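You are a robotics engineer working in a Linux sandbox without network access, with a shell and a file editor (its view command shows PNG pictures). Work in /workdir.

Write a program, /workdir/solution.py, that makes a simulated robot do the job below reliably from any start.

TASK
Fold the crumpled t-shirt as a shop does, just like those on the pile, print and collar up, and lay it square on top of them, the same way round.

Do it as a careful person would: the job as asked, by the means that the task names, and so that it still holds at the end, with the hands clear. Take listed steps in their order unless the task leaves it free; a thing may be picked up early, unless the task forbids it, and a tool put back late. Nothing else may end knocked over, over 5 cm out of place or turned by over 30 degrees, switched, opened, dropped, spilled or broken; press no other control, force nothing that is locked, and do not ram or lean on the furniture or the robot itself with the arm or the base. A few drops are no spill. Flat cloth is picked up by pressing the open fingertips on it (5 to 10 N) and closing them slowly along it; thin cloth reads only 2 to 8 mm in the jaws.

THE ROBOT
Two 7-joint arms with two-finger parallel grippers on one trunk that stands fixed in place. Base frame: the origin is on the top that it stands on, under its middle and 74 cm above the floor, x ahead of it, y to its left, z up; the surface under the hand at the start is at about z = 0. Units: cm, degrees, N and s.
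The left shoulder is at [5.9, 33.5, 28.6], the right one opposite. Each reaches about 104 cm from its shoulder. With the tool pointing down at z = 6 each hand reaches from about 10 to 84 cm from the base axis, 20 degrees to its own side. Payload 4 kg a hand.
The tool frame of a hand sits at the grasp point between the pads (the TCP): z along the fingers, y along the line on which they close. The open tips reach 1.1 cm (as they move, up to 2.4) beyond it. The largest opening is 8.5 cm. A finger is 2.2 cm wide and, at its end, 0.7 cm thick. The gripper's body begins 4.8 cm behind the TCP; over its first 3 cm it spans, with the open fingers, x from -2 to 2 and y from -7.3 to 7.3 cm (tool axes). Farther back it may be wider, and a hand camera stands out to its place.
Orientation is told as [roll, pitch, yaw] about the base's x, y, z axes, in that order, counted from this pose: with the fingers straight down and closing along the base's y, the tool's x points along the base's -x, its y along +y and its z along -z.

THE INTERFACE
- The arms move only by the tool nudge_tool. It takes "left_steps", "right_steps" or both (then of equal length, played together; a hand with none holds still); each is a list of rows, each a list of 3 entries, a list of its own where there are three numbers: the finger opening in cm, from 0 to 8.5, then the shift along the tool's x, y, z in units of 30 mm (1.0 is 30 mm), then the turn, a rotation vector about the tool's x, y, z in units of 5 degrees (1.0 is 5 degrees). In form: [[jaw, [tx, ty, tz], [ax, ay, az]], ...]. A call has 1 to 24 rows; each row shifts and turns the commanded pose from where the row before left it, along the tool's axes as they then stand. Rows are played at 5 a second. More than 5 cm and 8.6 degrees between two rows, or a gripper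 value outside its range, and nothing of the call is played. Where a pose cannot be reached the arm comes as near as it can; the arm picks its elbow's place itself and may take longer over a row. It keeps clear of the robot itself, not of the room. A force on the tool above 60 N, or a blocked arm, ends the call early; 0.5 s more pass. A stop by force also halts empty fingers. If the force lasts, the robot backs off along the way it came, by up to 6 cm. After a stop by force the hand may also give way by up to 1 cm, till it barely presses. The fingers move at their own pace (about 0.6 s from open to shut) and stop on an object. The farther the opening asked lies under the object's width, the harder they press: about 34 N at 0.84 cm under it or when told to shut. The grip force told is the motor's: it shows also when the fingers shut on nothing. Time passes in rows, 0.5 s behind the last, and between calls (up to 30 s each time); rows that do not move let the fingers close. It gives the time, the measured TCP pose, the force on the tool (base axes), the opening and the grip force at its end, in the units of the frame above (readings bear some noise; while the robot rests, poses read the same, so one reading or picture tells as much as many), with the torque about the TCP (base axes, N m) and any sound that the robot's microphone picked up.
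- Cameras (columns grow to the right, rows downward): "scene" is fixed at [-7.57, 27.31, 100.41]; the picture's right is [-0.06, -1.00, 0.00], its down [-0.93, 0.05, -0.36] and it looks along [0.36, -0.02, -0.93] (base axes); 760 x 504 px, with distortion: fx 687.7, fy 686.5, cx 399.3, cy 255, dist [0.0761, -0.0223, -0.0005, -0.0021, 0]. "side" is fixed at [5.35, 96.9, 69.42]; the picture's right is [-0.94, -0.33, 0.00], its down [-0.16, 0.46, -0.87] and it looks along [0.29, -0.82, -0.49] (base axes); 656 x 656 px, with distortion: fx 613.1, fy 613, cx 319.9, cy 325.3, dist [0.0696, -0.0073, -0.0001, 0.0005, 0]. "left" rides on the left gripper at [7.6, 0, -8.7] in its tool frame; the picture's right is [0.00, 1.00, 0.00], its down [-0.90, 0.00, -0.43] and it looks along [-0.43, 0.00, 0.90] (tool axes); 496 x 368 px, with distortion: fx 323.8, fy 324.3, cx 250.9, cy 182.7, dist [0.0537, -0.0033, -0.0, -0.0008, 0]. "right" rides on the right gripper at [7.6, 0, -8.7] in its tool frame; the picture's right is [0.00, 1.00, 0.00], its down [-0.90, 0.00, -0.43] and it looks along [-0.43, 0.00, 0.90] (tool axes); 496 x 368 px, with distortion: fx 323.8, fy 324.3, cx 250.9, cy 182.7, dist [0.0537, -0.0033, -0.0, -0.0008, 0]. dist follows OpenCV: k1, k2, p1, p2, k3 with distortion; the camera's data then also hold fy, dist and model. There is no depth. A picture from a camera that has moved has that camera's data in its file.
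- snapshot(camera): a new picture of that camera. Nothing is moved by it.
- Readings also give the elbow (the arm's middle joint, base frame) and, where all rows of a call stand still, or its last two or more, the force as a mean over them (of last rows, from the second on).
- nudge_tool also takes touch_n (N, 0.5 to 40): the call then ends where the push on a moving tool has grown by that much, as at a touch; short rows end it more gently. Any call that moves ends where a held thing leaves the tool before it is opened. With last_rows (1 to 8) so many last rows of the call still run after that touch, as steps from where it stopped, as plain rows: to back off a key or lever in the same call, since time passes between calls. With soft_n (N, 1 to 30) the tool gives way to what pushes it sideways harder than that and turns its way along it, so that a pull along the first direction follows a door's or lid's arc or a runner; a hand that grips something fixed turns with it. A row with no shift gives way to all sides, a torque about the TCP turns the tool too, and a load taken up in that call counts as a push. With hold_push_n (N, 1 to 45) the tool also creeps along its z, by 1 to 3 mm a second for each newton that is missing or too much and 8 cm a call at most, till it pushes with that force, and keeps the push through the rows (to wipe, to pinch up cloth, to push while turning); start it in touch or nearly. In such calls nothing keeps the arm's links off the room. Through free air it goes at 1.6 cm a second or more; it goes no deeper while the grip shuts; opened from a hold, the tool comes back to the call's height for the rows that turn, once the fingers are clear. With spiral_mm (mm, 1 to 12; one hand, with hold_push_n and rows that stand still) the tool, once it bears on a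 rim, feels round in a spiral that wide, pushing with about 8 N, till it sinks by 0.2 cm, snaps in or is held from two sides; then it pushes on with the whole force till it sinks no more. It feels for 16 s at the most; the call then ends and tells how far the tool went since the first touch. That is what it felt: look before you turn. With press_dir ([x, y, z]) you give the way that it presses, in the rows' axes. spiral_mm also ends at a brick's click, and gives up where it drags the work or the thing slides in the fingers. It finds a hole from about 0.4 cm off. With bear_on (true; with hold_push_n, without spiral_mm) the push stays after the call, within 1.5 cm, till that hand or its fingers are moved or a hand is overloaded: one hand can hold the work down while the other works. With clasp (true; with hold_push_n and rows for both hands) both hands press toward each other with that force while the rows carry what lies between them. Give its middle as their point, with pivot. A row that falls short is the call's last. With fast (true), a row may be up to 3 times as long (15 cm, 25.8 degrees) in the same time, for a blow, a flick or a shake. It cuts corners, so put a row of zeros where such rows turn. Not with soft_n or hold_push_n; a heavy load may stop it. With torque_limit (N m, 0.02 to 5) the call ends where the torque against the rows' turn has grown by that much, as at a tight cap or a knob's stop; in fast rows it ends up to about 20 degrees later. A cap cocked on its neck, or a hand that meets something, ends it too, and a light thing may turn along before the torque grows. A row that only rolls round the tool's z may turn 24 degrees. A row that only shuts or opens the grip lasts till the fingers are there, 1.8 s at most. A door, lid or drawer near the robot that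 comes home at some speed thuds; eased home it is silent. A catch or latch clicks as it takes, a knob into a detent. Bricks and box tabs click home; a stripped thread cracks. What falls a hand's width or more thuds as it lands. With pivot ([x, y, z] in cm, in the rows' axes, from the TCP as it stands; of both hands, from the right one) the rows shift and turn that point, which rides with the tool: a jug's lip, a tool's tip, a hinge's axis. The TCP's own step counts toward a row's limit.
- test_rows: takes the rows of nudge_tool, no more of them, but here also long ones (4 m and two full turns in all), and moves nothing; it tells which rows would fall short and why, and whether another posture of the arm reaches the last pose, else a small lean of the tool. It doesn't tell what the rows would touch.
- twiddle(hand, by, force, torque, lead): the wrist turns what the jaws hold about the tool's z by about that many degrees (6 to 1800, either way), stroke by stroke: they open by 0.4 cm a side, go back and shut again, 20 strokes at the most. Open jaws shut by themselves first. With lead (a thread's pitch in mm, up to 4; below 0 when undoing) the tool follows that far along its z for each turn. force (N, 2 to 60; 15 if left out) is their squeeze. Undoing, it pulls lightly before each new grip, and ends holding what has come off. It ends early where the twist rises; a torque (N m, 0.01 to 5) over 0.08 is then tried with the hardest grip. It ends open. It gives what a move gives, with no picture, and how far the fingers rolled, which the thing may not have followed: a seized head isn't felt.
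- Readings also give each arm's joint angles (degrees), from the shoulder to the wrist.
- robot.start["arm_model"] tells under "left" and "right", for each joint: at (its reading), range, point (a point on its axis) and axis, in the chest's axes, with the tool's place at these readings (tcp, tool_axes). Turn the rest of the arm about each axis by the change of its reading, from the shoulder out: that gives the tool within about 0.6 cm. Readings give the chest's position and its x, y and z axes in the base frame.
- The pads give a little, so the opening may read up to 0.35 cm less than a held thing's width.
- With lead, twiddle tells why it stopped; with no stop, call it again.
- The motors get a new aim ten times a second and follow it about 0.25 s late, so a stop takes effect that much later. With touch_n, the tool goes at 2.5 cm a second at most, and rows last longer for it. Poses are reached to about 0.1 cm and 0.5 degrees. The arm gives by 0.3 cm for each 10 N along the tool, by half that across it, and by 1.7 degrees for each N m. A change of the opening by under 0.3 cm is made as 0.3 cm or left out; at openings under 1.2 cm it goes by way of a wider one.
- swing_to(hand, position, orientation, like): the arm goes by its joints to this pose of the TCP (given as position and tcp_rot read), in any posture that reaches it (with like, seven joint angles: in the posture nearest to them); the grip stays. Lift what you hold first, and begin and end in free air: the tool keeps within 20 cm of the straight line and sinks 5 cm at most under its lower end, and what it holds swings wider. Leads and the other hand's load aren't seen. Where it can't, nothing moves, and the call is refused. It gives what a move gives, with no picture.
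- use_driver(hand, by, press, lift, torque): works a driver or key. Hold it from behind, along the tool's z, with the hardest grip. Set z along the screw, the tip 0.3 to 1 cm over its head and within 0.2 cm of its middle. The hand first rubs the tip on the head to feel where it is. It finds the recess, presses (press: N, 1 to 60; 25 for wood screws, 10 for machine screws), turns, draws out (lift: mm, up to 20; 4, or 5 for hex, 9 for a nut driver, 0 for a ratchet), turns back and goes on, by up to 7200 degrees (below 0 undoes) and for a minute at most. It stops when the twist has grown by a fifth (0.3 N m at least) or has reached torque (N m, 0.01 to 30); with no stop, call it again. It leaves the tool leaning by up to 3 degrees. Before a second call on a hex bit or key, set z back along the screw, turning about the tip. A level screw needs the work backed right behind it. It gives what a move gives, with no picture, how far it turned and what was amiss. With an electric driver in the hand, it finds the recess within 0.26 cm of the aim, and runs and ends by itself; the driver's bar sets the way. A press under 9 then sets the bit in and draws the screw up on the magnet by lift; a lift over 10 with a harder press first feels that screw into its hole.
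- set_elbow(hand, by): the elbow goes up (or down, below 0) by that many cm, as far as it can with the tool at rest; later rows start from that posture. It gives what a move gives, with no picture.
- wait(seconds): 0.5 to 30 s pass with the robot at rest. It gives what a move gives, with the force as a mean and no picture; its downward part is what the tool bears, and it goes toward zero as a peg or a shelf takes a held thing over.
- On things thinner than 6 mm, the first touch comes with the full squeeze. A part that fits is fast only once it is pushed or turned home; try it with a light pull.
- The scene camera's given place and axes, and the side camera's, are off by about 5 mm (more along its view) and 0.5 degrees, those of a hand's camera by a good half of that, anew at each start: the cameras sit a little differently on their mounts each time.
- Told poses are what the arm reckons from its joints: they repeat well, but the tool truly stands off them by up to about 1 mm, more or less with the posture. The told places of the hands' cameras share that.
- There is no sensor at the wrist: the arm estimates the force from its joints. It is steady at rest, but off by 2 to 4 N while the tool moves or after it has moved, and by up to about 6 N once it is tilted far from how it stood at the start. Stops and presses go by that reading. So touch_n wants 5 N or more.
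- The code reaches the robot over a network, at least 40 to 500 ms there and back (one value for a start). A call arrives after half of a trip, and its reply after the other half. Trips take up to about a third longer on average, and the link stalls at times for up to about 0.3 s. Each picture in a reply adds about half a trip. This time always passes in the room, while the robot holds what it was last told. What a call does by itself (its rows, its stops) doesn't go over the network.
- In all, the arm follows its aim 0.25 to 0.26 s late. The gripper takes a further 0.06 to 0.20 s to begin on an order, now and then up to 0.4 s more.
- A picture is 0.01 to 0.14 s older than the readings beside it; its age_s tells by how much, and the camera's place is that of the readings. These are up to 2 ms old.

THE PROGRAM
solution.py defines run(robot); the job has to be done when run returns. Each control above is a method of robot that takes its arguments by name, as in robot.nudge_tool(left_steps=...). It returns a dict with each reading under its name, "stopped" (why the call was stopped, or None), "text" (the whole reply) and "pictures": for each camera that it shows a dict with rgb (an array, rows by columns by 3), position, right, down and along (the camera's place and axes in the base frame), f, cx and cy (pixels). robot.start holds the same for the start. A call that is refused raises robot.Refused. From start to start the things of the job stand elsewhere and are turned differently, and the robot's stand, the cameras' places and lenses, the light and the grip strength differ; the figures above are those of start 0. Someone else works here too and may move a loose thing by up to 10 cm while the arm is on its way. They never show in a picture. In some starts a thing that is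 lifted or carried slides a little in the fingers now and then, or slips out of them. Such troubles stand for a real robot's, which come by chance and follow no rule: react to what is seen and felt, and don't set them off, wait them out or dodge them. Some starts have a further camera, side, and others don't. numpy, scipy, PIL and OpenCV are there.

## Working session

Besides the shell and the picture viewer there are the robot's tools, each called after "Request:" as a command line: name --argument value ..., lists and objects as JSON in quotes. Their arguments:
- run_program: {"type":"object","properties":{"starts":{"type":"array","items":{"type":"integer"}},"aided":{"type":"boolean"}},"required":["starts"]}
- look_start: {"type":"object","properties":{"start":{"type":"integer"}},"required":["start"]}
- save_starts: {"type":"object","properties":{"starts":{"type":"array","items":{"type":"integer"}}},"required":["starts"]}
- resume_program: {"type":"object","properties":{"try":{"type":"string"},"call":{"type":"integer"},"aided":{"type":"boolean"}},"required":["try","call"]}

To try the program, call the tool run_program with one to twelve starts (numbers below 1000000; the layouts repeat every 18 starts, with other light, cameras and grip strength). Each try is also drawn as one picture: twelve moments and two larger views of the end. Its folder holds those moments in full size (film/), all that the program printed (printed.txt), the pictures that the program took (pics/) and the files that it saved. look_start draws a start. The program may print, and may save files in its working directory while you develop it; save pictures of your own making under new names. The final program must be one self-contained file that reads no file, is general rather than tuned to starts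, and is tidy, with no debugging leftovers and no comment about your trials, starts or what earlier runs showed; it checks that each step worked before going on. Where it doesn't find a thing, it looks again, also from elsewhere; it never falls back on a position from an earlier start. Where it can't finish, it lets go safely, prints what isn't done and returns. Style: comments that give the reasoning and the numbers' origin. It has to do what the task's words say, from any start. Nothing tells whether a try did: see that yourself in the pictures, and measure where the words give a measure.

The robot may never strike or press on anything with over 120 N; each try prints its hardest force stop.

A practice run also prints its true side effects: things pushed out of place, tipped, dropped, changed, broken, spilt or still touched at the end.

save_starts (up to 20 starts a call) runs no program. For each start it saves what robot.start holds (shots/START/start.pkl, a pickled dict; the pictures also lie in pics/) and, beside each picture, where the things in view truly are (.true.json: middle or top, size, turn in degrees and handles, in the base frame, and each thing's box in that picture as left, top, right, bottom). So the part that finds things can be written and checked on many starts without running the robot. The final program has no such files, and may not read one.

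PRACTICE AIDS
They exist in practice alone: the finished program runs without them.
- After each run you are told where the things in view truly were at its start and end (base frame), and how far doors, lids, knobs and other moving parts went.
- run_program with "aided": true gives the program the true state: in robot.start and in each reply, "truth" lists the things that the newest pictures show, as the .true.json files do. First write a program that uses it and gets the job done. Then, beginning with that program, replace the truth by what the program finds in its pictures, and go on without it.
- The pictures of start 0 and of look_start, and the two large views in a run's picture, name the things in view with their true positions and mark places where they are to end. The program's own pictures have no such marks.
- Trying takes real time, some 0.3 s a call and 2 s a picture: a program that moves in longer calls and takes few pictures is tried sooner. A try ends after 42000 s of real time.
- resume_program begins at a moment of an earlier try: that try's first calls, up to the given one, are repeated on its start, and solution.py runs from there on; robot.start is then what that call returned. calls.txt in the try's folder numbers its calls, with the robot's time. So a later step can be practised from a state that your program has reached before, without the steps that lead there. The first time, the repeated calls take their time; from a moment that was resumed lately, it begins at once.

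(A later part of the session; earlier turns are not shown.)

```bash
cd /workdir && cat dev/g_cloth.py
```

```text
# ---------------------------------------------------------------- handling cloth

CLOSE_ROWS = [1, 1, 1, .75, .5, .25, 0]  # three rows for the press to build up, then the slow closing


def pinch(arms, carry, opening):
    """Brings the hands to the start of their tracks and pinches the cloth there; True if all hold some."""
    arms.travel(carry.approach)
    arms.jaw.update({h: opening for h in carry.hands})
    # Aimed just over the cloth; the press itself finds it.
    arms.must_play({h: [(p + 3 * UP, R), (p, R)] for h, [(p, R)] in carry.paths(0, 1).items()})
    arms.work_jaws({h: [opening * part for part in CLOSE_ROWS] for h in carry.hands}, hold_push_n=7)
    weak = [h for h in holding(arms, carry.hands) if arms.state[h + '_finger_force'] < 12]
    if weak:
        arms.work_jaws({h: [0.35, 0] for h in weak})
    return holding(arms, carry.hands) == carry.hands


def holding(arms, hands):
    """Empty jaws read 0; the thinnest pinch of this cloth reads 1.5 mm."""
    return [h for h in hands if arms.gap(h) > 0.09]


def let_go(arms, hands, away=(0, 0), opening=2.4):
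    """Opens a little, so that the fingers do not shove the cloth, and draws them up and away."""
    arms.work_jaws({h: [opening] for h in hands})
    paths = {}
    for h in hands:
        p, R = arms.pose(h)
        back = -2 * R[:, 2] + at(away, 0)
        paths[h] = [(p + back, R), (p + back + max(4, APPROACH + TIP - 2 - p[2]) * UP, R)]
    arms.play(paths)


def carry_out(arms, carry, toward, opening):
    """Pinches, follows the tracks and lets go; True if the cloth was held all the way."""
    held = pinch(arms, carry, opening)
    if held:
        arms.must_play(carry.paths(1), stride=3)
        held = holding(arms, carry.hands) == carry.hands
    let_go(arms, carry.hands, held * heading(toward))
    return held


def set_down(arms, hand):
    """After a slip: the hand that still holds the shirt lowers it alone, well inside the table."""
    arms.settle(hand)
    room, tip, (yaw, lean) = arms.room, arms.tip(hand), arms.stance(hand)
    places = Chart(tip[:2], 40, 0.25).cells().reshape(-1, 2)
    cost = np.maximum(16 - np.min(room.elbow_room(places), 0), 0) + np.linalg.norm(places - tip[:2], axis=1) / 12
    for place in places[np.argsort(cost + room.ease.low(hand, places))[:40:4]]:
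        over = at(place, max(tip[2], 20))
        tips = np.vstack([np.linspace(tip, over, 4), np.linspace(over, at(place, 5), 5)[1:]])
        carry = Carry(room, [Track(hand, Way(tips), np.full(len(tips), yaw), lean)], held=True)
        if carry.slack > 0 and arms.find_ways(carry.rest, making_way=False) is not None:
            arms.travel(carry.rest)
            arms.play(carry.paths(1))
            break
    let_go(arms, [hand])


def unwind(arms, hand):
    """Raises an arm whose elbow has drifted far, and brings that back; few ways lead on from such a posture."""
    if arms.drift(hand) > 15:
        p, R = arms.pose(hand)
        arms.play({hand: [(at(p, max(p[2], 24)), R)]})
        arms.settle(hand)


def free_hands(arms):
    """After a mishap: puts down what is held and lifts the hands off the table.
    Returns the points where to look for the shirt, if a hand had shut on it."""
    shut = [h for h in HANDS if arms.jaw[h] == 0]
    aloft = [h for h in holding(arms, shut) if arms.tip(h)[2] > 7][:1]
    others = [h for h in HANDS if h not in aloft and (h in shut or arms.tip(h)[2] < APPROACH - 2)]
    if others:
        let_go(arms, others)
    for hand in HANDS:
        if hand not in aloft:
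            unwind(arms, hand)
    for hand in aloft:
        set_down(arms, hand)
    return patch(np.mean([arms.tip(h)[:2] for h in aloft or shut], 0), 24) if shut else None


class Ease:
    """Maps of how far a hand must lean to work at a place: on the table, and at the height of a hanging shirt."""

    def __init__(self, room):
        self.chart, self.maps = Chart((10, 0), 96, 0.25), {}
        cells = self.chart.cells()
        near = room.elbow_room(cells)[1] > -16
        for hand, z in itertools.product(HANDS, (1, 42)):
            xy = cells[near]
            out, cost = unit(xy - SHOULDER[hand][:2]), np.full(len(xy), 20.)
            for lean, side in itertools.product((0, -15, 15, -30, 30, -45, 45), (60, 180, 300)):
                R = leaned(bearing(out.T) + side, out * lean)
                room_left = slack(room, hand, joints_for(hand, np.c_[xy, np.full(len(xy), z)], R))
                cost = np.minimum(cost, (lean / (25 if z < 9 else 45)) ** 2 + np.maximum(2 - room_left, 0) ** 2)
            self.maps[hand, z] = np.full(near.shape, 20.)
            self.maps[hand, z][near] = cost

    def low(self, hand, xy):
        return self.chart.read(self.maps[hand, 1], np.atleast_2d(xy))

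    def high(self, hand, xy):
        return self.chart.read(self.maps[hand, 42], np.atleast_2d(xy))

    def both(self, left, right):
        """For the two hands at once; the left had better be on the left."""
        crossed = abs(wrap(bearing(np.atleast_2d(right - left).T) + 90))
        return self.low('left', left) + self.low('right', right) + (np.maximum(crossed - 70, 0) / 40) ** 2

    def pair(self, first, second):
        return np.minimum(self.both(first, second), self.both(second, first))


def sweeps_a_foot(first, second):
    """Whether cloth that hangs between these two rows of points would meet one of the robot's feet."""
    curtain = np.linspace(first, second, 9)[..., None, :2]
    return (np.linalg.norm(curtain - FEET[:, :2], axis=-1) < FEET[:, 2]).any()


class Lay:
    """Lifting the shirt by one or two points till it hangs, and laying it out by drawing it over the table.
    The lay's own frame has its origin where the hands end, and y toward where they go.

    points, closings: where the jaws pinch, and along which bearings they close.
    out: the bearing from the cloth to the held edge. Drawn that way, the shirt keeps its face up.
    span: the hands' distance with the edge taut. If it may be longer by some `reserve`, it is felt by force.
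    shape: the outline, in the lay's frame, that the cloth will have; its last `spare` cm need no room.
    lean: how far the hands had best lean ahead at the end, to let the pinched pleat lie down."""
    TOP = 8  # index of the point at which the shirt hangs and is stretched
    DRAG = 5  # how far the far end is drawn over the table, which pulls out its folds

    def __init__(self, points, closings, out, span, shape, flips=(False, True), reserve=0, splay=None,
                 lean=0, play=30, spare=0):
        self.points, self.closings, self.out, self.span = np.array(points), closings, out, span
        self.flips, self.reserve, self.splay, self.lean, self.play = flips, reserve, splay, lean, play
        self.shape = np.minimum(shape, (99, 2))
        self.depth, self.two = -self.shape[:, 1].min(), len(points) == 2
        needed, chart = np.maximum(self.shape, (-99, spare - self.depth)), Chart(self.shape.mean(0), 40, 0.2)
        self.cover = np.vstack([chart.cells()[chart.fill(needed)], needed])
        self.run = self.depth + self.DRAG - spare / 2

    def ways(self, end, toward, flip):
        n, turn = heading(toward), wrap(toward - self.out - 180 * flip)
        middle, edge = self.points.mean(0), self.points[-1] - self.points[0]
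        apart = np.linalg.norm(edge)
        height, top = self.depth + 3, end - n * self.run
        over = middle - heading(self.out) * self.depth / 3 + 0.15 * (top - middle)
        loose = np.clip(apart, 20, max(20, 0.8 * self.span)) if self.reserve else (min(apart, self.span) - 1) * self.two
        # Columns: the middle of the held edge, its height, the hands' distance, the part of the turn made.
        keys = np.array([[*middle, 0.5, apart, 0], [*(0.85 * middle + 0.15 * over), 7, 0.7 * apart + 0.3 * loose, 0],
                         [*over, 0.85 * height, loose, 0.15], [*top, height, loose, 1], [*top, height, self.span, 1],
                         [*end, 1.5, self.span, 1]])
        steps = np.array([0, 1, 4, 7, self.TOP, 14])
        index = np.arange(steps[-1] + 1)
        rows = np.array([np.interp(index, steps, column) for column in keys.T]).T
        along = heading(bearing(edge) + turn * rows[:, 4]).T * rows[:, 3:4] / 2
        wish = np.interp(index, (self.TOP + 1, 13), (0, self.lean))[:, None] * n
        ways = []
        for sign, closing in zip((-1, 1), self.closings):
            turns = turn * rows[:, 4]
            if self.splay:  # a crumpled corner is untwisted till it points out of the cloth
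                into = bearing(-n * heading(self.splay)[0] - sign * unit(along[-1]) * heading(self.splay)[1])
                turns = turns + wrap(into - closing - turn) * np.minimum(index / 5, 1)
            ways.append(Way(np.c_[rows[:, :2] + sign * along, rows[:, 2]], turns, closing, self.play, wish,
                            pause=self.TOP - 1))
        return ways

    def placements(self, room, merit):
        """(cost, end, toward, flip, hands), those with the most room and the least turning first."""
        ends = np.array([(x, y) for x in range(-60, 91, 3) for y in range(-90, 91, 3)], float)
        ends = ends[np.min(room.elbow_room(ends), 0) > 1]
        ease, options, line = room.ease, [], bearing(self.points[-1] - self.points[0])
        far = self.cover[:, 1].min()
        landing = self.cover[self.cover[:, 1] < far + 8] - (0, self.DRAG)
        for toward in room.angle + np.arange(0, 360, 15):
            n, axes = heading(toward), turn2(toward - 90)
            blocked, edge = room.elbow_room(ends[:, None] + self.cover @ axes.T)
            start = room.elbow_room(ends[:, None] + landing @ axes.T)[0]
            cost = 7 * (np.maximum(3 - blocked, 0) ** 2).mean(1) + 2 * (np.maximum(6 - edge, 0) ** 2).mean(1) ** 0.8 \
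                + 0.2 * (np.maximum(1 - start, 0) ** 2).mean(1) + (merit(ends, toward) if merit else 0)
            # None of the robot's feet may stand where the held edge sweeps.
            outside = abs((FEET[:, :2] - (ends - n * self.run / 2)[:, None]) @ axes) - (self.span / 2, self.run / 2)
            cost[(np.linalg.norm(np.maximum(outside, 0), axis=-1) < FEET[:, 2]).any(1)] = np.inf
            for flip, hands in itertools.product(self.flips, itertools.permutations(HANDS, len(self.points))):
                turn = wrap(toward - self.out - 180 * flip)
                total, half = cost + (turn / 150) ** 2, heading(line + turn) * self.span / 2
                for hand, sign, point in zip(hands, (-1, 1), self.points):
                    total = total + ease.low(hand, ends + sign * half) + ease.low(hand, point) \
                        + ease.high(hand, ends + sign * half - n * self.run)
                if self.two:  # the left hand had better stay on the left all through the turn
                    crossed = abs(wrap(line + np.linspace(0, turn, 5) + (90 if hands[0] == 'left' else -90)))
                    total = total + ((np.maximum(crossed - 70, 0) / 40) ** 2)[[0, -1]].sum() + 20 * (crossed.max() > 150)
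                options += [(total[i], ends[i], toward, flip, hands) for i in np.argsort(total)[:40] if total[i] < 99]
        return sorted(options, key=lambda o: o[0])

    def plan(self, arms, merit=None, check=None):
        """`merit` adds what comes next to the cost of the placements; `check` does so thoroughly for the few
        that are tried. True if one was found."""
        room, best, tried, checked = arms.room, None, [], 0
        for cost, end, toward, flip, hands in self.placements(room, merit):
            if any((flip, hands) == o[2:] and np.linalg.norm(end - o[0]) + abs(wrap(toward - o[1])) / 3 < 8 for o in tried):
                continue
            if len(tried) >= 60 or checked >= 10 or (best and (cost + 2 > best[0] or checked >= 6)):
                break
            ways = self.ways(end, toward, flip)
            if sweeps_a_foot(ways[0].tips[3:], ways[-1].tips[3:]):
                continue
            tried.append((end, toward, flip, hands))
            carry = plan_carry(room, ways, [hands], tries=2)
            if carry and arms.find_ways(carry.approach) is not None:
                cost += carry.strain / 3 + (check(end, toward) if check else 0)
                checked += 1
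                if cost < (best[0] if best else np.inf):
                    best = cost, carry, end, toward, flip
        if best:
            self.cost, self.carry, self.end, self.toward, self.flip = best
        return best is not None

    def perform(self, arms):
        """True if the shirt was held all the way. Leaves in `expected` the points where to look for it,
        and in `ends` those where the hands let go of it."""
        carry, hands, self.ends = self.carry, self.carry.hands, None
        self.expected = self.covered(self.points.mean(0), self.out)
        if not pinch(arms, carry, 3.5):
            let_go(arms, hands)
            return False
        for stage in (self.lift, self.stretch, self.draw):
            stage(arms)
            if holding(arms, hands) != hands:
                self.expected = free_hands(arms)
                return False
        self.ends = [arms.tip(hand)[:2] for hand in hands]
        let_go(arms, hands, heading(self.toward))
        self.expected = self.covered(np.mean(self.ends, 0), self.toward)
        return True

    def covered(self, end, toward):
        middle = self.cover.mean(0)
        xy = end + (middle + 1.12 * (np.vstack([self.cover, self.shape]) - middle)) @ turn2(toward - 90).T
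        return np.c_[xy, np.zeros(len(xy))]

    def lift(self, arms):
        arms.must_play(self.carry.paths(1, self.TOP), stride=4.4)
        for hand in self.carry.hands if holding(arms, self.carry.hands) == self.carry.hands else ():
            arms.settle(hand)

    def stretch(self, arms):
        """Apart till the edge is taut; the stop comes 0.25 s late, and that much is given back."""
        tracks, paths = self.carry.tracks, self.carry.paths(self.TOP, self.TOP + 1)
        if not self.reserve:
            self.descent = self.carry.paths(self.TOP)
            return
        along = unit(tracks[1].tips[self.TOP] - tracks[0].tips[self.TOP])
        for (hand, path), sign in zip(paths.items(), SIDES):
            p, R = path[0]
            farther = p + sign * along * self.reserve / 2
            path.append((farther if slack(arms.room, hand, inverse(hand, farther, R)) > -0.5 else p, R))
        arms.play(paths, stride=1.5, touch_n=5)
        taut = np.linalg.norm(np.subtract(*map(arms.tip, paths))) - (2 if arms.state['stopped'] else 0)
        note('span %.1f' % taut, 'planned', self.span)  #DBG
        if holding(arms, list(paths)) == list(paths):
            self.descent = self.way_down(arms, along, taut).paths(1)

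    def way_down(self, arms, along, taut):
        """The way down planned anew, for the span that was felt. It may end a little aside or short."""
        ramp, best = np.linspace(0, 1, len(self.carry.tracks[0].tips) - self.TOP + 1), None
        ahead = at(heading(self.toward), 0)
        for less, shift, twist in itertools.product((0, 4), (0 * along, 4 * along, -4 * along, -4 * ahead), (0, 25, -25)):
            tracks = []
            for t, sign in zip(self.carry.tracks, SIDES):
                tips = np.vstack([arms.tip(t.hand), t.tips[self.TOP:] + sign * along * (taut - less - self.span) / 2])
                yaw, lean = arms.stance(t.hand)
                yaws = np.r_[yaw, t.yaws[self.TOP:]] + sign * twist * np.minimum(3 * ramp, 1)
                tracks.append(Track(t.hand, Way(tips + ramp[:, None] * shift, wish=t.wish[self.TOP - 1:]), yaws, lean))
            if not sweeps_a_foot(tracks[0].tips[2:], tracks[1].tips[2:]):
                best = max(filter(None, (best, Carry(arms.room, tracks, held=True))), key=lambda c: c.slack)
                if best.slack > 0:
                    break
        note('  down', less, shift.round(), twist, best and round(best.slack, 1))  #DBG
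        if best is None or best.slack < -0.5:
            raise Trouble('no room to lay the shirt down')
        return best

    def draw(self, arms):
        # Slowly where it lies neatly already, so that it does not swing.
        arms.must_play(self.descent, stride=3.2 if self.two and not self.reserve else 4.4)


def edge_ways(points, out, rows, play=0):
    """Ways for two points of a taut edge. The rows tell x, y and z of its middle and the bearing that it faces;
    the hands lean ahead by 22 degrees at the end, to let the pinched pleat lie down."""
    rows, half = np.array(rows), (points[1] - points[0]) / 2
    index, turns = np.arange(len(rows)), rows[:, 3] - out
    halves = np.array([turn2(t) @ (half + 0.2 * unit(half) * (i > 0)) for i, t in enumerate(turns)])
    wish = np.interp(index, index[[-5, -2]], (0, 22))[:, None] * heading(rows[:, 3]).T
    return [Way(np.c_[rows[:, :2] + sign * halves, rows[:, 2]], turns, out, play, wish) for sign in SIDES]


def straight(start, out, profile):
    return [[*(start + ahead * heading(out)), z, out] for ahead, z in profile]


# Folding a flap under, as (outward, up) from the fold line. Lifted inward, the flap is drawn in; brought down
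# outward, the body rolls over it. The cloth takes no crease, so earlier folds spring open wherever they hang free:
# the hands go only so high that the far part of the shirt still rests on the table.
SIDE_TUCK = [(0, .5), (-1.5, 3), (-5, 7), (-8.5, 11), (-12, 15), (-9, 12), (-6.3, 9.2), (-3, 6), (-.3, 3.5), (.7, 2), (.7, 1.2)]
HEM_TUCK = [(0, .7), (-1.5, 3.5), (-6, 9), (-11, 14.5), (-5, 14.5), (0, 10), (3, 5), (4.5, 2.5), (4.5, 1.8)]


class Tuck:
    """Folding under what lies beyond two points of the shirt."""

    def __init__(self, frame, grips, profile):
        self.points, self.profile = frame.world(grips), profile
        self.out = facing(self.points, frame.world(DISC))

    def plan(self, room, tries=3):
        rows = straight(self.points.mean(0), self.out, self.profile)
        self.carry = plan_carry(room, edge_ways(self.points, self.out, rows, play=15), tries=tries)
        return self.carry is not None
```

```bash
cd /workdir && cat dev/g_packet.py; cat dev/harness.py dev/x4.py dry.py ed.py
```

```text
# ---------------------------------------------------------------- the folded shirt

def neck_by_print(disc_middle, skew):
    """The x of the neck in a frame in which the print lies so; good to about 0.6 cm."""
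    return disc_middle[0] + DISC[1] * heading(skew)[1]


class Packet(Frame):
    """The folded shirt, from its middle. Its direction is the mean of what its print, its sides and its fold tell."""
    DISC_AT = -1.0  # where its print lies along its length

    def __init__(self, shirt):
        disc_middle, collar, _ = shirt.print
        for _ in range(3):
            super().__init__(disc_middle, collar)
            self.outline = self.local(shirt.outline)
            ys, xs = np.arange(-6, 10, 1.5), np.arange(-6, 6.1, 1.5)
            left, right = (np.array([self.side_at(s, y) for y in ys]) for s in SIDES)
            fold = np.array([self.end_at(-1, x) for x in xs])
            slants = -np.polyfit(ys, (right - left) / 2, 1)[0], np.polyfit(xs, fold, 1)[0]
            collar += (2 * np.degrees(slants[0]) + np.degrees(slants[1]) + wrap(shirt.print[1] - collar)) / 4
        top = np.percentile(self.outline[:, 1], 99)
        self.size = np.array([(left + right).mean(), top - fold.mean()])
        super().__init__(self.world(((right - left).mean() / 2, (top + fold.mean()) / 2)), self.collar)
        self.outline, self.disc = self.local(shirt.outline), self.local(disc_middle)
        self.skew = wrap(shirt.print[1] - self.collar)
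        self.neck = self.neck_at(neck_by_print(self.disc, self.skew))
        self.jutting = (abs(self.outline) - self.size / 2).max()
        self.filled = shirt.area / self.size.prod()

    def fault(self):
        """What keeps it from being like the pile's shirts, if anything. The task allows 2.5 cm in size and 1.5 cm
        sticking out; on its way up it gains about 0.8 cm in width, and may lose a centimetre of squareness."""
        if (abs(self.size + (0.8, 0) - Pile.size) > (1.3, 1.8)).any():
            return 'it measures %.1f by %.1f cm' % tuple(self.size)
        if self.jutting > 1.5 or self.filled < 0.88 or abs(self.skew) > 7:
            return 'it is not square'
        if max(abs(self.neck), abs(self.disc[0])) > 1.7 or not 10.5 < self.size[1] / 2 - self.disc[1] < 14.5:
            return 'its collar is not in the middle of its edge'
        return None


FOOTPRINT = np.array([(x, y) for x in np.linspace(-9.5, 9.5, 9) for y in np.linspace(-11, 11, 9) if abs(x) > 9 or abs(y) > 10])


def sliding_course(room, start, goal):
    """Poses (x, y, collar) that lead the folded shirt from one frame to another, round the robot's feet and the
    pile: the cheapest way through a lattice of poses 3 cm and 12 degrees apart, smoothed."""
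    cells = Chart(goal.world((1.5, 1.5)), 135, 1 / 3, goal.collar - 90).cells().reshape(-1, 2)
    cells, turn = cells[room.elbow_room(cells)[1] > 2], wrap(goal.collar - start.collar)
    poses = np.array([(*xy, collar) for collar in goal.collar - 12 * np.arange(round(turn / 12) * (turn < 0) - 5,
                                                                               round(turn / 12) * (turn > 0) + 6) for xy in cells])
    outlines = poses[:, None, :2] + FOOTPRINT @ np.swapaxes(about(2, poses[:, 2] - 90)[:, :2, :2], 1, 2)
    blocked, edge = room.elbow_room(outlines)
    awkward = np.minimum(*(room.ease.low(h, poses[:, :2]) for h in HANDS))
    # A corner that rubs along the pile rolls under, while one that overhangs the table by 2 cm comes to no harm.
    toll = 1 + awkward / 3 + (0.5 * np.maximum(2.5 - blocked, 0) ** 2 + np.maximum(3 - room.pile.distance(outlines), 0) ** 2
                              + 0.03 * np.maximum(1 - edge, 0) ** 2 + 0.5 * np.maximum(-2 - edge, 0) ** 2).sum(1)
    scale = (1, 1, 0.25)  # a turn by 4 degrees moves the corners by 1 cm
    tree, ends = cKDTree(poses * scale), np.array([[*start.origin, goal.collar - turn], [*goal.origin, goal.collar]])
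    graph = tree.sparse_distance_matrix(tree, 5.3, output_type='coo_matrix')
    graph.data *= toll[graph.row] + toll[graph.col]
    first, last = tree.query(ends * scale)[1]
    way, before = [first], dijkstra(graph.tocsr(), indices=last, return_predecessors=True)[1]
    while before[way[-1]] >= 0:
        way.append(before[way[-1]])
    course = np.vstack([ends[0], poses[way[1:-1]], ends[1]])
    course[1:-1] = (course[:-2] + course[1:-1] + course[2:]) / 3
    return course


def slide(arms, poses):
    """Presses two open fingertips on the middle of the folded shirt and takes it along these poses, as far as
    one hand can go. Cloth clings to cloth and to the pads better than to the table, so it moves as one piece.
    Returns where it is then."""
    room, options = arms.room, []
    # The fingertips stand near a diagonal: in line with the weave they sink in and drag the top layer alone.
    offset, pitch = np.array([(quarter + turn, pitch) for quarter in range(0, 360, 90) for turn in (30, 45, 60)
                              for pitch in range(-40, 41, 10)]).T
    yaws = poses[:, 2] + offset[:, None]
    R = leaned(yaws, np.moveaxis(heading(yaws), 0, -1) * pitch[:, None, None])
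    tips = np.c_[poses[:, :2], np.zeros(len(poses))]
    for hand in HANDS:
        q, above = (joints_for(hand, tips + z * UP, R) for z in (0.5, APPROACH))
        room_left = np.minimum(slack(room, hand, q), slack(room, hand, above))
        room_left[:, 1:][abs(np.diff(q, axis=1)).max(-1) > 60] = -1
        count = np.cumprod(room_left > 0.4, axis=1).sum(1)
        for i in np.flatnonzero(count >= min(len(poses), 3)):
            cost = len(poses) - count[i] + (pitch[i] / (20 if pitch[i] > 0 else 12)) ** 2 + max(2 - room_left[i, :count[i]].min(), 0) ** 2
            options.append((cost, hand, R[i, :count[i]], q[i, :count[i]], above[i, 0]))
    for _, hand, R, q, first in sorted(options, key=lambda o: o[0])[:40]:
        rest = parking(room, OTHER[hand], arm_balls(hand, q[::2])[:, 5::2].reshape(-1, 4))
        goals = {hand: first, OTHER[hand]: rest}
        if real_slack(room, {hand: np.vstack([first, q]), OTHER[hand]: rest[None]}) > 0 and arms.find_ways(goals) is not None:
            break
    else:
        raise Trouble('no hand can slide the folded shirt')
    note('SLIDE', hand, len(R), told_angles(R[0]).round(), len(poses), poses[::4].round().tolist())  #DBG
    arms.travel(goals)
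    arms.jaw[hand] = 8.5
    path = [(tip + 0.5 * UP - TIP * axes[:, 2], axes) for tip, axes in zip(tips, R)]
    arms.must_play({hand: [(path[0][0] + 3 * UP, R[0]), path[0]]})
    # The force reading is off while the arm moves, so the depth is found at rest and then kept; the layers settle by 2.5 mm.
    arms.work_jaws({hand: [8.5] * 7}, hold_push_n=6)
    pressed = arms.pose(hand)[0] - path[0][0] - 0.25 * UP
    arms.play({hand: [(p + pressed, axes) for p, axes in path[1:]]}, stride=2.5)
    p, axes = arms.pose(hand)
    arms.play({hand: [(p + 3 * UP, axes), (p + (APPROACH + 1) * UP, axes)]})
    return (p + TIP * axes[:, 2])[:2]


class Climb:
    """Drawing the folded shirt on to the pile from the pile's collar side, by both ends of its fold. The loose
    end stays pressed on the table or the pile all the way, and the pile's edge combs the lower half straight.
    The hands go high over that edge: a flatter pull would drag the pile's top shirt along."""
    INSET = 1.6  # with the jaws 4 cm open, one fingertip lands just beyond the fold, so no ridge is left behind it
    LIFT = [(0, .8), (-.5, 4), (-.5, 8), (1, 12)]  # ahead and up
    OVER = [(10, 9), (4, 11), (-2, 12.5), (-5.5, 9.5)]  # along the pile and above it
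    # Short of where the fold is to lie, and above the pile. Let go in the air, the pinched pleat falls open;
    # pressed on the pile, it stays as a ridge.
    DOWN = [(3.5, 5.8), (2.7, 3.8), (2.4, 3.1)]

    opening = 4

    def __init__(self, frame, length):
        self.frame, self.length = frame, length

    def rows(self, pile, x):
        """The way of the fold's point at this x, as edge_ways takes it."""
        frame, out = self.frame, self.frame.collar + 180
        above = [[*pile.aim.world((x, y)), pile.top + z, out + wrap(pile.aim.collar - frame.collar)]
                 for y, z in self.OVER + [(y - self.length / 2, z) for y, z in self.DOWN]]
        rows = np.array(straight(frame.world((x, self.INSET - self.length / 2)), out, self.LIFT) + above)
        rows[3] += (rows[4] - rows[3]) * (0.3, 0.3, 0, 0.3)
        return rows

    def choices(self, pile):
        # Where a hand cannot reach the far end of the fold, it takes hold nearer to the middle.
        for xs in ((-6.6, 6.6), (-4.5, 7), (-7, 4.5)):
            points = self.frame.world([(x, self.INSET - self.length / 2) for x in xs])
            yield edge_ways(points, self.frame.collar + 180, self.rows(pile, np.mean(xs)), play=15)

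    def plan(self, room, tries=4):
        self.carry = next(filter(None, (plan_carry(room, ways, tries=tries) for ways in self.choices(room.pile))), None)
        return self.carry is not None

    def release(self, arms):
        let_go(arms, self.carry.hands, -1.8 * heading(arms.room.pile.collar), opening=3)


class OneHandClimb(Climb):
    """For a pile that only one hand can reach. The jaws gather the middle of the fold into a pleat, so that little
    is left to droop at either side, and spread it again by opening while they press on the pile."""
    INSET, DOWN, opening = 2.2, [(3, 5), (2.4, 3.2), (2.4, 2.2)], 8

    def choices(self, pile):
        rows = self.rows(pile, 0)
        yield [Way(rows[:, :3], rows[:, 3] - rows[0, 3], self.frame.collar + 90, play=0, give=0, ends_level=True)]

    def release(self, arms):
        arms.work_jaws({self.carry.hands[0]: [0, 0, 0, 1.5, 3, 4.5, 6, 7.5, 8.5]}, hold_push_n=5)
        let_go(arms, self.carry.hands, opening=8.5)


def in_berth(pile, frame):
    x, y = pile.aim.local(frame.origin)
    return abs(x) < 11 and 23 < y < 31 and abs(wrap(frame.collar - pile.aim.collar)) < 22


def berths(room, length):
    """Frames at the pile's collar side from which to climb, the straightest and roomiest first.
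    The jaws need 5.6 cm between their middle and the pile."""
    aim, found = room.pile.aim, []
    for x, turn in itertools.product(range(-9, 10, 3), range(-16, 17, 8)):
        cos, sin = heading(abs(turn))
        frame = Frame(aim.world((x, Pile.size[1] / 2 + 5.7 + 6.6 * sin + (length / 2 - Climb.INSET) * cos)), aim.collar + turn)
        blocked, edge = room.elbow_room(frame.world(FOOTPRINT))
        crowded = (np.maximum(0.5 - blocked, 0) ** 2).sum() / 9 + (np.maximum(-edge, 0) ** 2).sum() / 18
        found.append((crowded + (x / 5) ** 2 + (turn / 10) ** 2, frame))
    return [frame for _, frame in sorted(found, key=lambda f: f[0])]


def fault_on_pile(pile, cam):
    """What is amiss with the shirt that was laid on the pile, as told by its print and by the outline of all
    the cloth there; None if nothing is."""
    prints = read_prints(cam, pile.centre, 20, pile.top + 2)
    if not prints:
        return 'its print does not show'
    middle, collar, _ = prints[0]
    chart = Chart(pile.centre, 22, 4, pile.collar - 90)
    parts = ndimage.label(shrink(chart.warp(cam, pile.top + 2, cloth_pixels(cam['rgb']))[0] > 0.5, 1))[0]
    cloth = grow(parts == 1 + np.bincount(parts.ravel())[1:].argmax(), 1)
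    xy = pile.local(chart.cells()[cloth])
    over, off, turn = abs(xy) - pile.size / 2, pile.local(middle) - (0, Packet.DISC_AT), wrap(collar - pile.collar)
    note('ON PILE', off.round(1), 'turn %.1f' % turn, 'over', (-xy.min(0) - pile.size / 2).round(1), (xy.max(0) - pile.size / 2).round(1))  #DBG
    if over.max() > 2.1 or abs(off).max() > 1.7 or abs(turn) > 6.5:
        return 'it lies %.1f cm off, %.0f degrees askew and %.1f cm over the edge' % (abs(off).max(), abs(turn), over.max())
    if abs(neck_by_print(off, turn)) > 2.2:
        return 'its collar is not in the middle'
    # What shows beyond the pile's own shirts, which stand out by up to 1 cm, must be near the print's side too.
    if (abs(xy[over[:, 0] > 1.3, 0] - off[0]) > pile.size[0] / 2 + 2.5).any():
        return 'its lower half sticks out'
    return None


def take_off(arms):
    """Takes a shirt that lies badly off the pile, and puts it on the table."""
    room, pile = arms.room, arms.room.pile
    for xy in ((0, -8), (0, 0), (0, 7), (6, 0), (-6, 0)):
        tips = [at(pile.world(xy), pile.top + z) for z in (0.8, 5, 14, 24, 32)]
        carry = plan_carry(room, [Way(tips, 0, pile.collar, play=90)])
        if carry and arms.find_ways(carry.approach) is not None:
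            if pinch(arms, carry, 5):
                arms.must_play(carry.paths(1))
                return free_hands(arms)
            let_go(arms, carry.hands)
    return patch(pile.centre, 26)


# ======== development harness (not part of the final program)
import time as _time, pickle as _pickle, traceback as _tb, sys as _sys, builtins as _bi
_log = open('log.txt', 'w'); _t0 = _time.time(); _count = [0]
def print(*a):
    _log.write(' '.join(map(str, a)) + '\n'); _log.flush()
class _Spy:
    def __init__(s, r): s._r = r; s.start = r.start; s.Refused = r.Refused; s.truth = r.start.get('truth')
    def __getattr__(s, name):
        def call(**kw):
            _count[0] += 1
            try: l = getattr(s._r, name)(**kw)
            except s.Refused as e:
                _count[0] -= 1; print('   REFUSED', name, str(e)[:300]); raise
            if l.get('truth'): s.truth = l['truth']
            opts = {k: (len(v) if k.endswith('steps') else np.round(v).tolist() if k == 'like' else v) for k, v in kw.items() if k not in ('position', 'orientation')}
            print(f"   #{_count[0]} {name} {opts} t={l.get('t')} real={_time.time()-_t0:.0f} {l.get('stopped') or ''}")
            if 't' in l:
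                for x in l['text'].splitlines():
                    if not x.startswith(('t:', 'left_', 'right_', 'chest')) and 'allow a turn' not in x: print('      !!', x)
                for h in HANDS:
                    if h + '_steps' in kw or kw.get('hand') == h:
                        print('       ', h, l[h + '_position'], l[h + '_tcp_rot'], 'F', l[h + '_force'], 'gap', l[h + '_finger_gap'], l[h + '_finger_force'], 'q', np.round(l[h + '_joint angles']).astype(int).tolist())
                for t in l.get('truth') or []:
                    if 'neck' in t and name == 'nudge_tool': print('        truth', t['own_corners'], t['neck'], t['lies_open'], t['top_z'])
            return l
        return call
_picture = Arms.picture
def _saving_picture(self, name):
    cam = _picture(self, name)
    _pickle.dump(dict(cam, rgb=cam['rgb'].clip(0, 255).astype(np.uint8), hidden=np.packbits(cam['hidden']), truth=self.robot.truth, name=name), open('cam%03d.pkl' % _count[0], 'wb'))
    return cam
Arms.picture = _saving_picture
_run = run
def run(robot):
    try: _run(_Spy(robot))
    except Exception:
        print(_tb.format_exc()); _bi.print(_tb.format_exc()[-400:])


def note(*a): print(*a)
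_n = [0]
_look = Job.look
_PILES = {0: (20, -14), 1: (36, -45), 2: (16, -53), 3: (29, -36), 4: (18, -52), 5: (28, -26), 6: (28, -33), 7: (28, -14), 8: (41, -28), 9: (27, -42), 10: (36, -43), 11: (52, -43), 12: (26, -39), 13: (38, -44), 14: (1, 52), 15: (16, -60), 16: (38, -35), 17: (26, -15)}
_COLLARS = {}
def _once(owner, name, value):
    old = getattr(owner, name) if owner else globals()[name]
    def put(f): setattr(owner, name, f) if owner else globals().__setitem__(name, f)
    def forced(*a):
        real = old(*a); _once.calls += 1
        if _once.calls >= (2 if owner else 1): put(old)
        print('FORCED instead of', real); return value
    _once.calls = 0; put(forced)
def _logged(self, points):
    shirt = _look(self, points)
    if _n[0] == 0:
        layout = min(_PILES, key=lambda k: np.linalg.norm(self.room.pile.centre - _PILES[k])); print('LAYOUT', layout)
        flag = FLAGS.get(layout)
        if flag == 'one': Job.CLIMBS = (OneHandClimb,)
        if flag == 'refold': _once(Packet, 'fault', 'forced')
        if flag == 'redo': _once(None, 'fault_on_pile', 'forced')
    t = [t for t in self.arms.robot.truth or [] if 'neck' in t]
    print('SEE', _n[0], 'area %.0f blue %.0f' % (shirt.area, shirt.blue.sum() / 16), t and [t[0][k] for k in ('lies_open', 'own_corners', 'neck', 'top_z')]); _n[0] += 1
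    return shirt
Job.look = _logged
Job.ROUNDS = 27; Job.REDO = 11
FLAGS = {3: 'redo', 2: 'redo', 11: 'redo'}
_job = run
def run(robot):
    _job(robot)
    print('SEE end', robot.truth)
"""dry run of solution.py on a kinematic stand-in with an ideal shirt: dry.py starts..."""
import sys,os,pickle,time,numpy as np,cv2
sys.path.insert(0,'/workdir')
from fake import Fake
import dv
def dry(i,face_up=True,mirror=1):
    G={}; exec(open('/workdir/solution.py').read(),G)
    src,t=dv.room_of(i); P=G['PATTERN']; T2=G['turn2']; H=G['heading']; Fr=G['Frame']
    S=dict(poly=np.array(t['centre'][:2])+np.array([H(a)*(11+2*np.cos(np.radians(4*a))) for a in range(0,360,10)]),up=False,frame=None,whole=False,draw=[])
    def survey(arms,*a):
        arms.room.__dict__.update({k:v for k,v in src.__dict__.items() if k not in('chart','pile','waiting','ease')})
        r.room=arms.room; arms.room.pile=G['Pile'](src.pile.centre-2.25*H(src.pile.collar),src.pile.collar,6.2); return np.array(t['centre'][:2])
    G['survey']=survey; G['Room'].add=lambda s,c:None; G['Room'].fit=lambda s:None; G['note_pile']=lambda r,c:True
    def init(s,room,cams,near,z):
        s.chart=ch=G['Chart'](near,62,4); s.mask=ch.fill(S['poly']); s.known=s.mask|True; s.rgb=np.zeros((ch.n,ch.n,3),np.float32)
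        s.blue=G['shrink'](s.mask,30)&S['up']; s.area=s.mask.sum()/16; s.points=ch.cells()[s.mask]; s.cut_off=[]; s.centre=s.points.mean(0)
        s.outline=ch.world(max(cv2.findContours(s.mask.astype(np.uint8),cv2.RETR_EXTERNAL,cv2.CHAIN_APPROX_NONE)[0],key=len)[:,0])
        s.print=(S['frame'].world(G['DISC']),S['frame'].collar,4.7) if S['up'] and S['whole'] else None
    G['Sighting'].__init__=init
    def show(title,carry):
        d=dv.Draw(src,title); d.poly(S['poly'],(0,160,0)); d.carry(carry); S['draw'].append(d); return d
    perform=G['Lay'].perform
    def lay(s,arms,*a,**k):
        d=show(f'{i} {type(s).__name__} {s.cost:.1f}',s.carry)
        r=perform(s,arms,*a,**k); A=T2(s.toward-90)
        if not s.two: S['poly']=s.end+np.array([(0,2),(8,-10),(9,-25),(0,-43),(-8,-25),(-6,-10)])@A.T
        elif s.splay:
            a,b=np.array([24.2,-10]),np.array([-15.8,-41.2]); part=np.array([a,(13.5,-2.8),(5.2,1),(0,0),(-5.2,1),(-13.5,-2.8),(-24.2,-10),(-19,-18),(-15.8,-16.6),b])
            ends=[t.tips[-1,:2] for t in s.carry.tracks]; u=G['unit'](ends[0]-ends[1]); e=G['unit'](a-b); n=np.array([-e[1],e[0]])
            S['poly']=s.end+((part-(a+b)/2)@e)[:,None]*u-((part-(a+b)/2)@n)[:,None]*H(s.toward); S['up']=face_up
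        else:
            S['frame']=s.frame(s.end,s.toward); S['local']=L=P.copy(); S['up']^=bool(s.flip); S['whole']=True
            sd=np.sign(s.middle[0])
            if not s.reserve and abs(s.middle[0])>5: L[:,0]=sd*np.minimum(sd*L[:,0],8.2)
            S['poly']=S['frame'].world(L)
        d.poly(S['poly'],(0,0,0)); return r
    G['Lay'].perform=lay
    co=G['carry_out']
    def carry_out(arms,carry,*a,**k):
        show(f'{i} carry {carry.strain:.1f}',carry)
        r=co(arms,carry,*a,**k); L=S['local']; L[:,0]=np.clip(L[:,0],-9,9)
        if a[1]==4: L[:,1]=np.maximum(L[:,1],-22); S['frame']=Fr(S['frame'].world((0,-4)),S['frame'].collar)
        S['poly']=S['frame'].world(L); return r
    G['carry_out']=carry_out
    sl=G['slide']
    def slide(arms,poses):
        d=dv.Draw(src,f'{i} slide'); d.poly(S['poly'],(0,160,0)); d.line(poses[:,:2],(255,0,0)); S['draw'].append(d)
        p=sl(arms,poses); k=poses[np.linalg.norm(poses[:,:2]-p,axis=1).argmin()]; S['frame']=Fr(k[:2]+10.5*H(k[2]),k[2]); S['poly']=S['frame'].world(S['local']); d.poly(S['poly'],(0,0,0)); return p
    G['slide']=slide; G['fault_on_pile']=lambda *a:None
    st=G['Job'].stack
    def stack(s,c,p): show(f'{i} climb {c.carry.strain:.1f}',c.carry); return st(s,c,p)
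    G['Job'].stack=stack; G['Fit'].face_up=lambda s:S['up']
    r=Fake(i,G); r.st['stopped']=None; t0=time.time(); G['run'](r)
    print('==',i,'%.0f s'%(time.time()-t0)); os.system("grep -v '^   [ #]\\|^SEE\\|^FOLD\\|^held\\|^OPEN\\|^PACK\\|^FAULT\\|^  opt\\|^VARI\\|^  File\\|^Traceb' log.txt | cut -c1-170")
    ims=[cv2.resize(d.im,(300,300),interpolation=cv2.INTER_AREA) for d in S['draw']]; pickle.dump(ims,open('draw.pkl','wb'))
    return G,S
if __name__=='__main__':
    os.chdir('/workdir')
    if sys.argv[1]=='view':
        rows=[pickle.load(open(f'/tmp/fk{i}/draw.pkl','rb'))[:9] for i in sys.argv[2:]]; n=max(map(len,rows))
        dv.tile([im for r in rows for im in r+[r[0]*0]*(n-len(r))],n,'view/a.png'); sys.exit()
    for i in map(int,sys.argv[1:]):
        os.chdir('/workdir'); os.makedirs(f'/tmp/fk{i}',exist_ok=True); dv.room_of(i); os.chdir(f'/tmp/fk{i}'); dry(i,face_up=not os.environ.get('DOWN')); sys.stdout.flush()
def sub(f,*pairs):
    f='/workdir/dev/'+f+'.py'; s=open(f).read()
    for a,b in zip(pairs[::2],pairs[1::2]):
        assert s.count(a)==1,(f,a,s.count(a))
        s=s.replace(a,b)
    open(f,'w').write(s)
```

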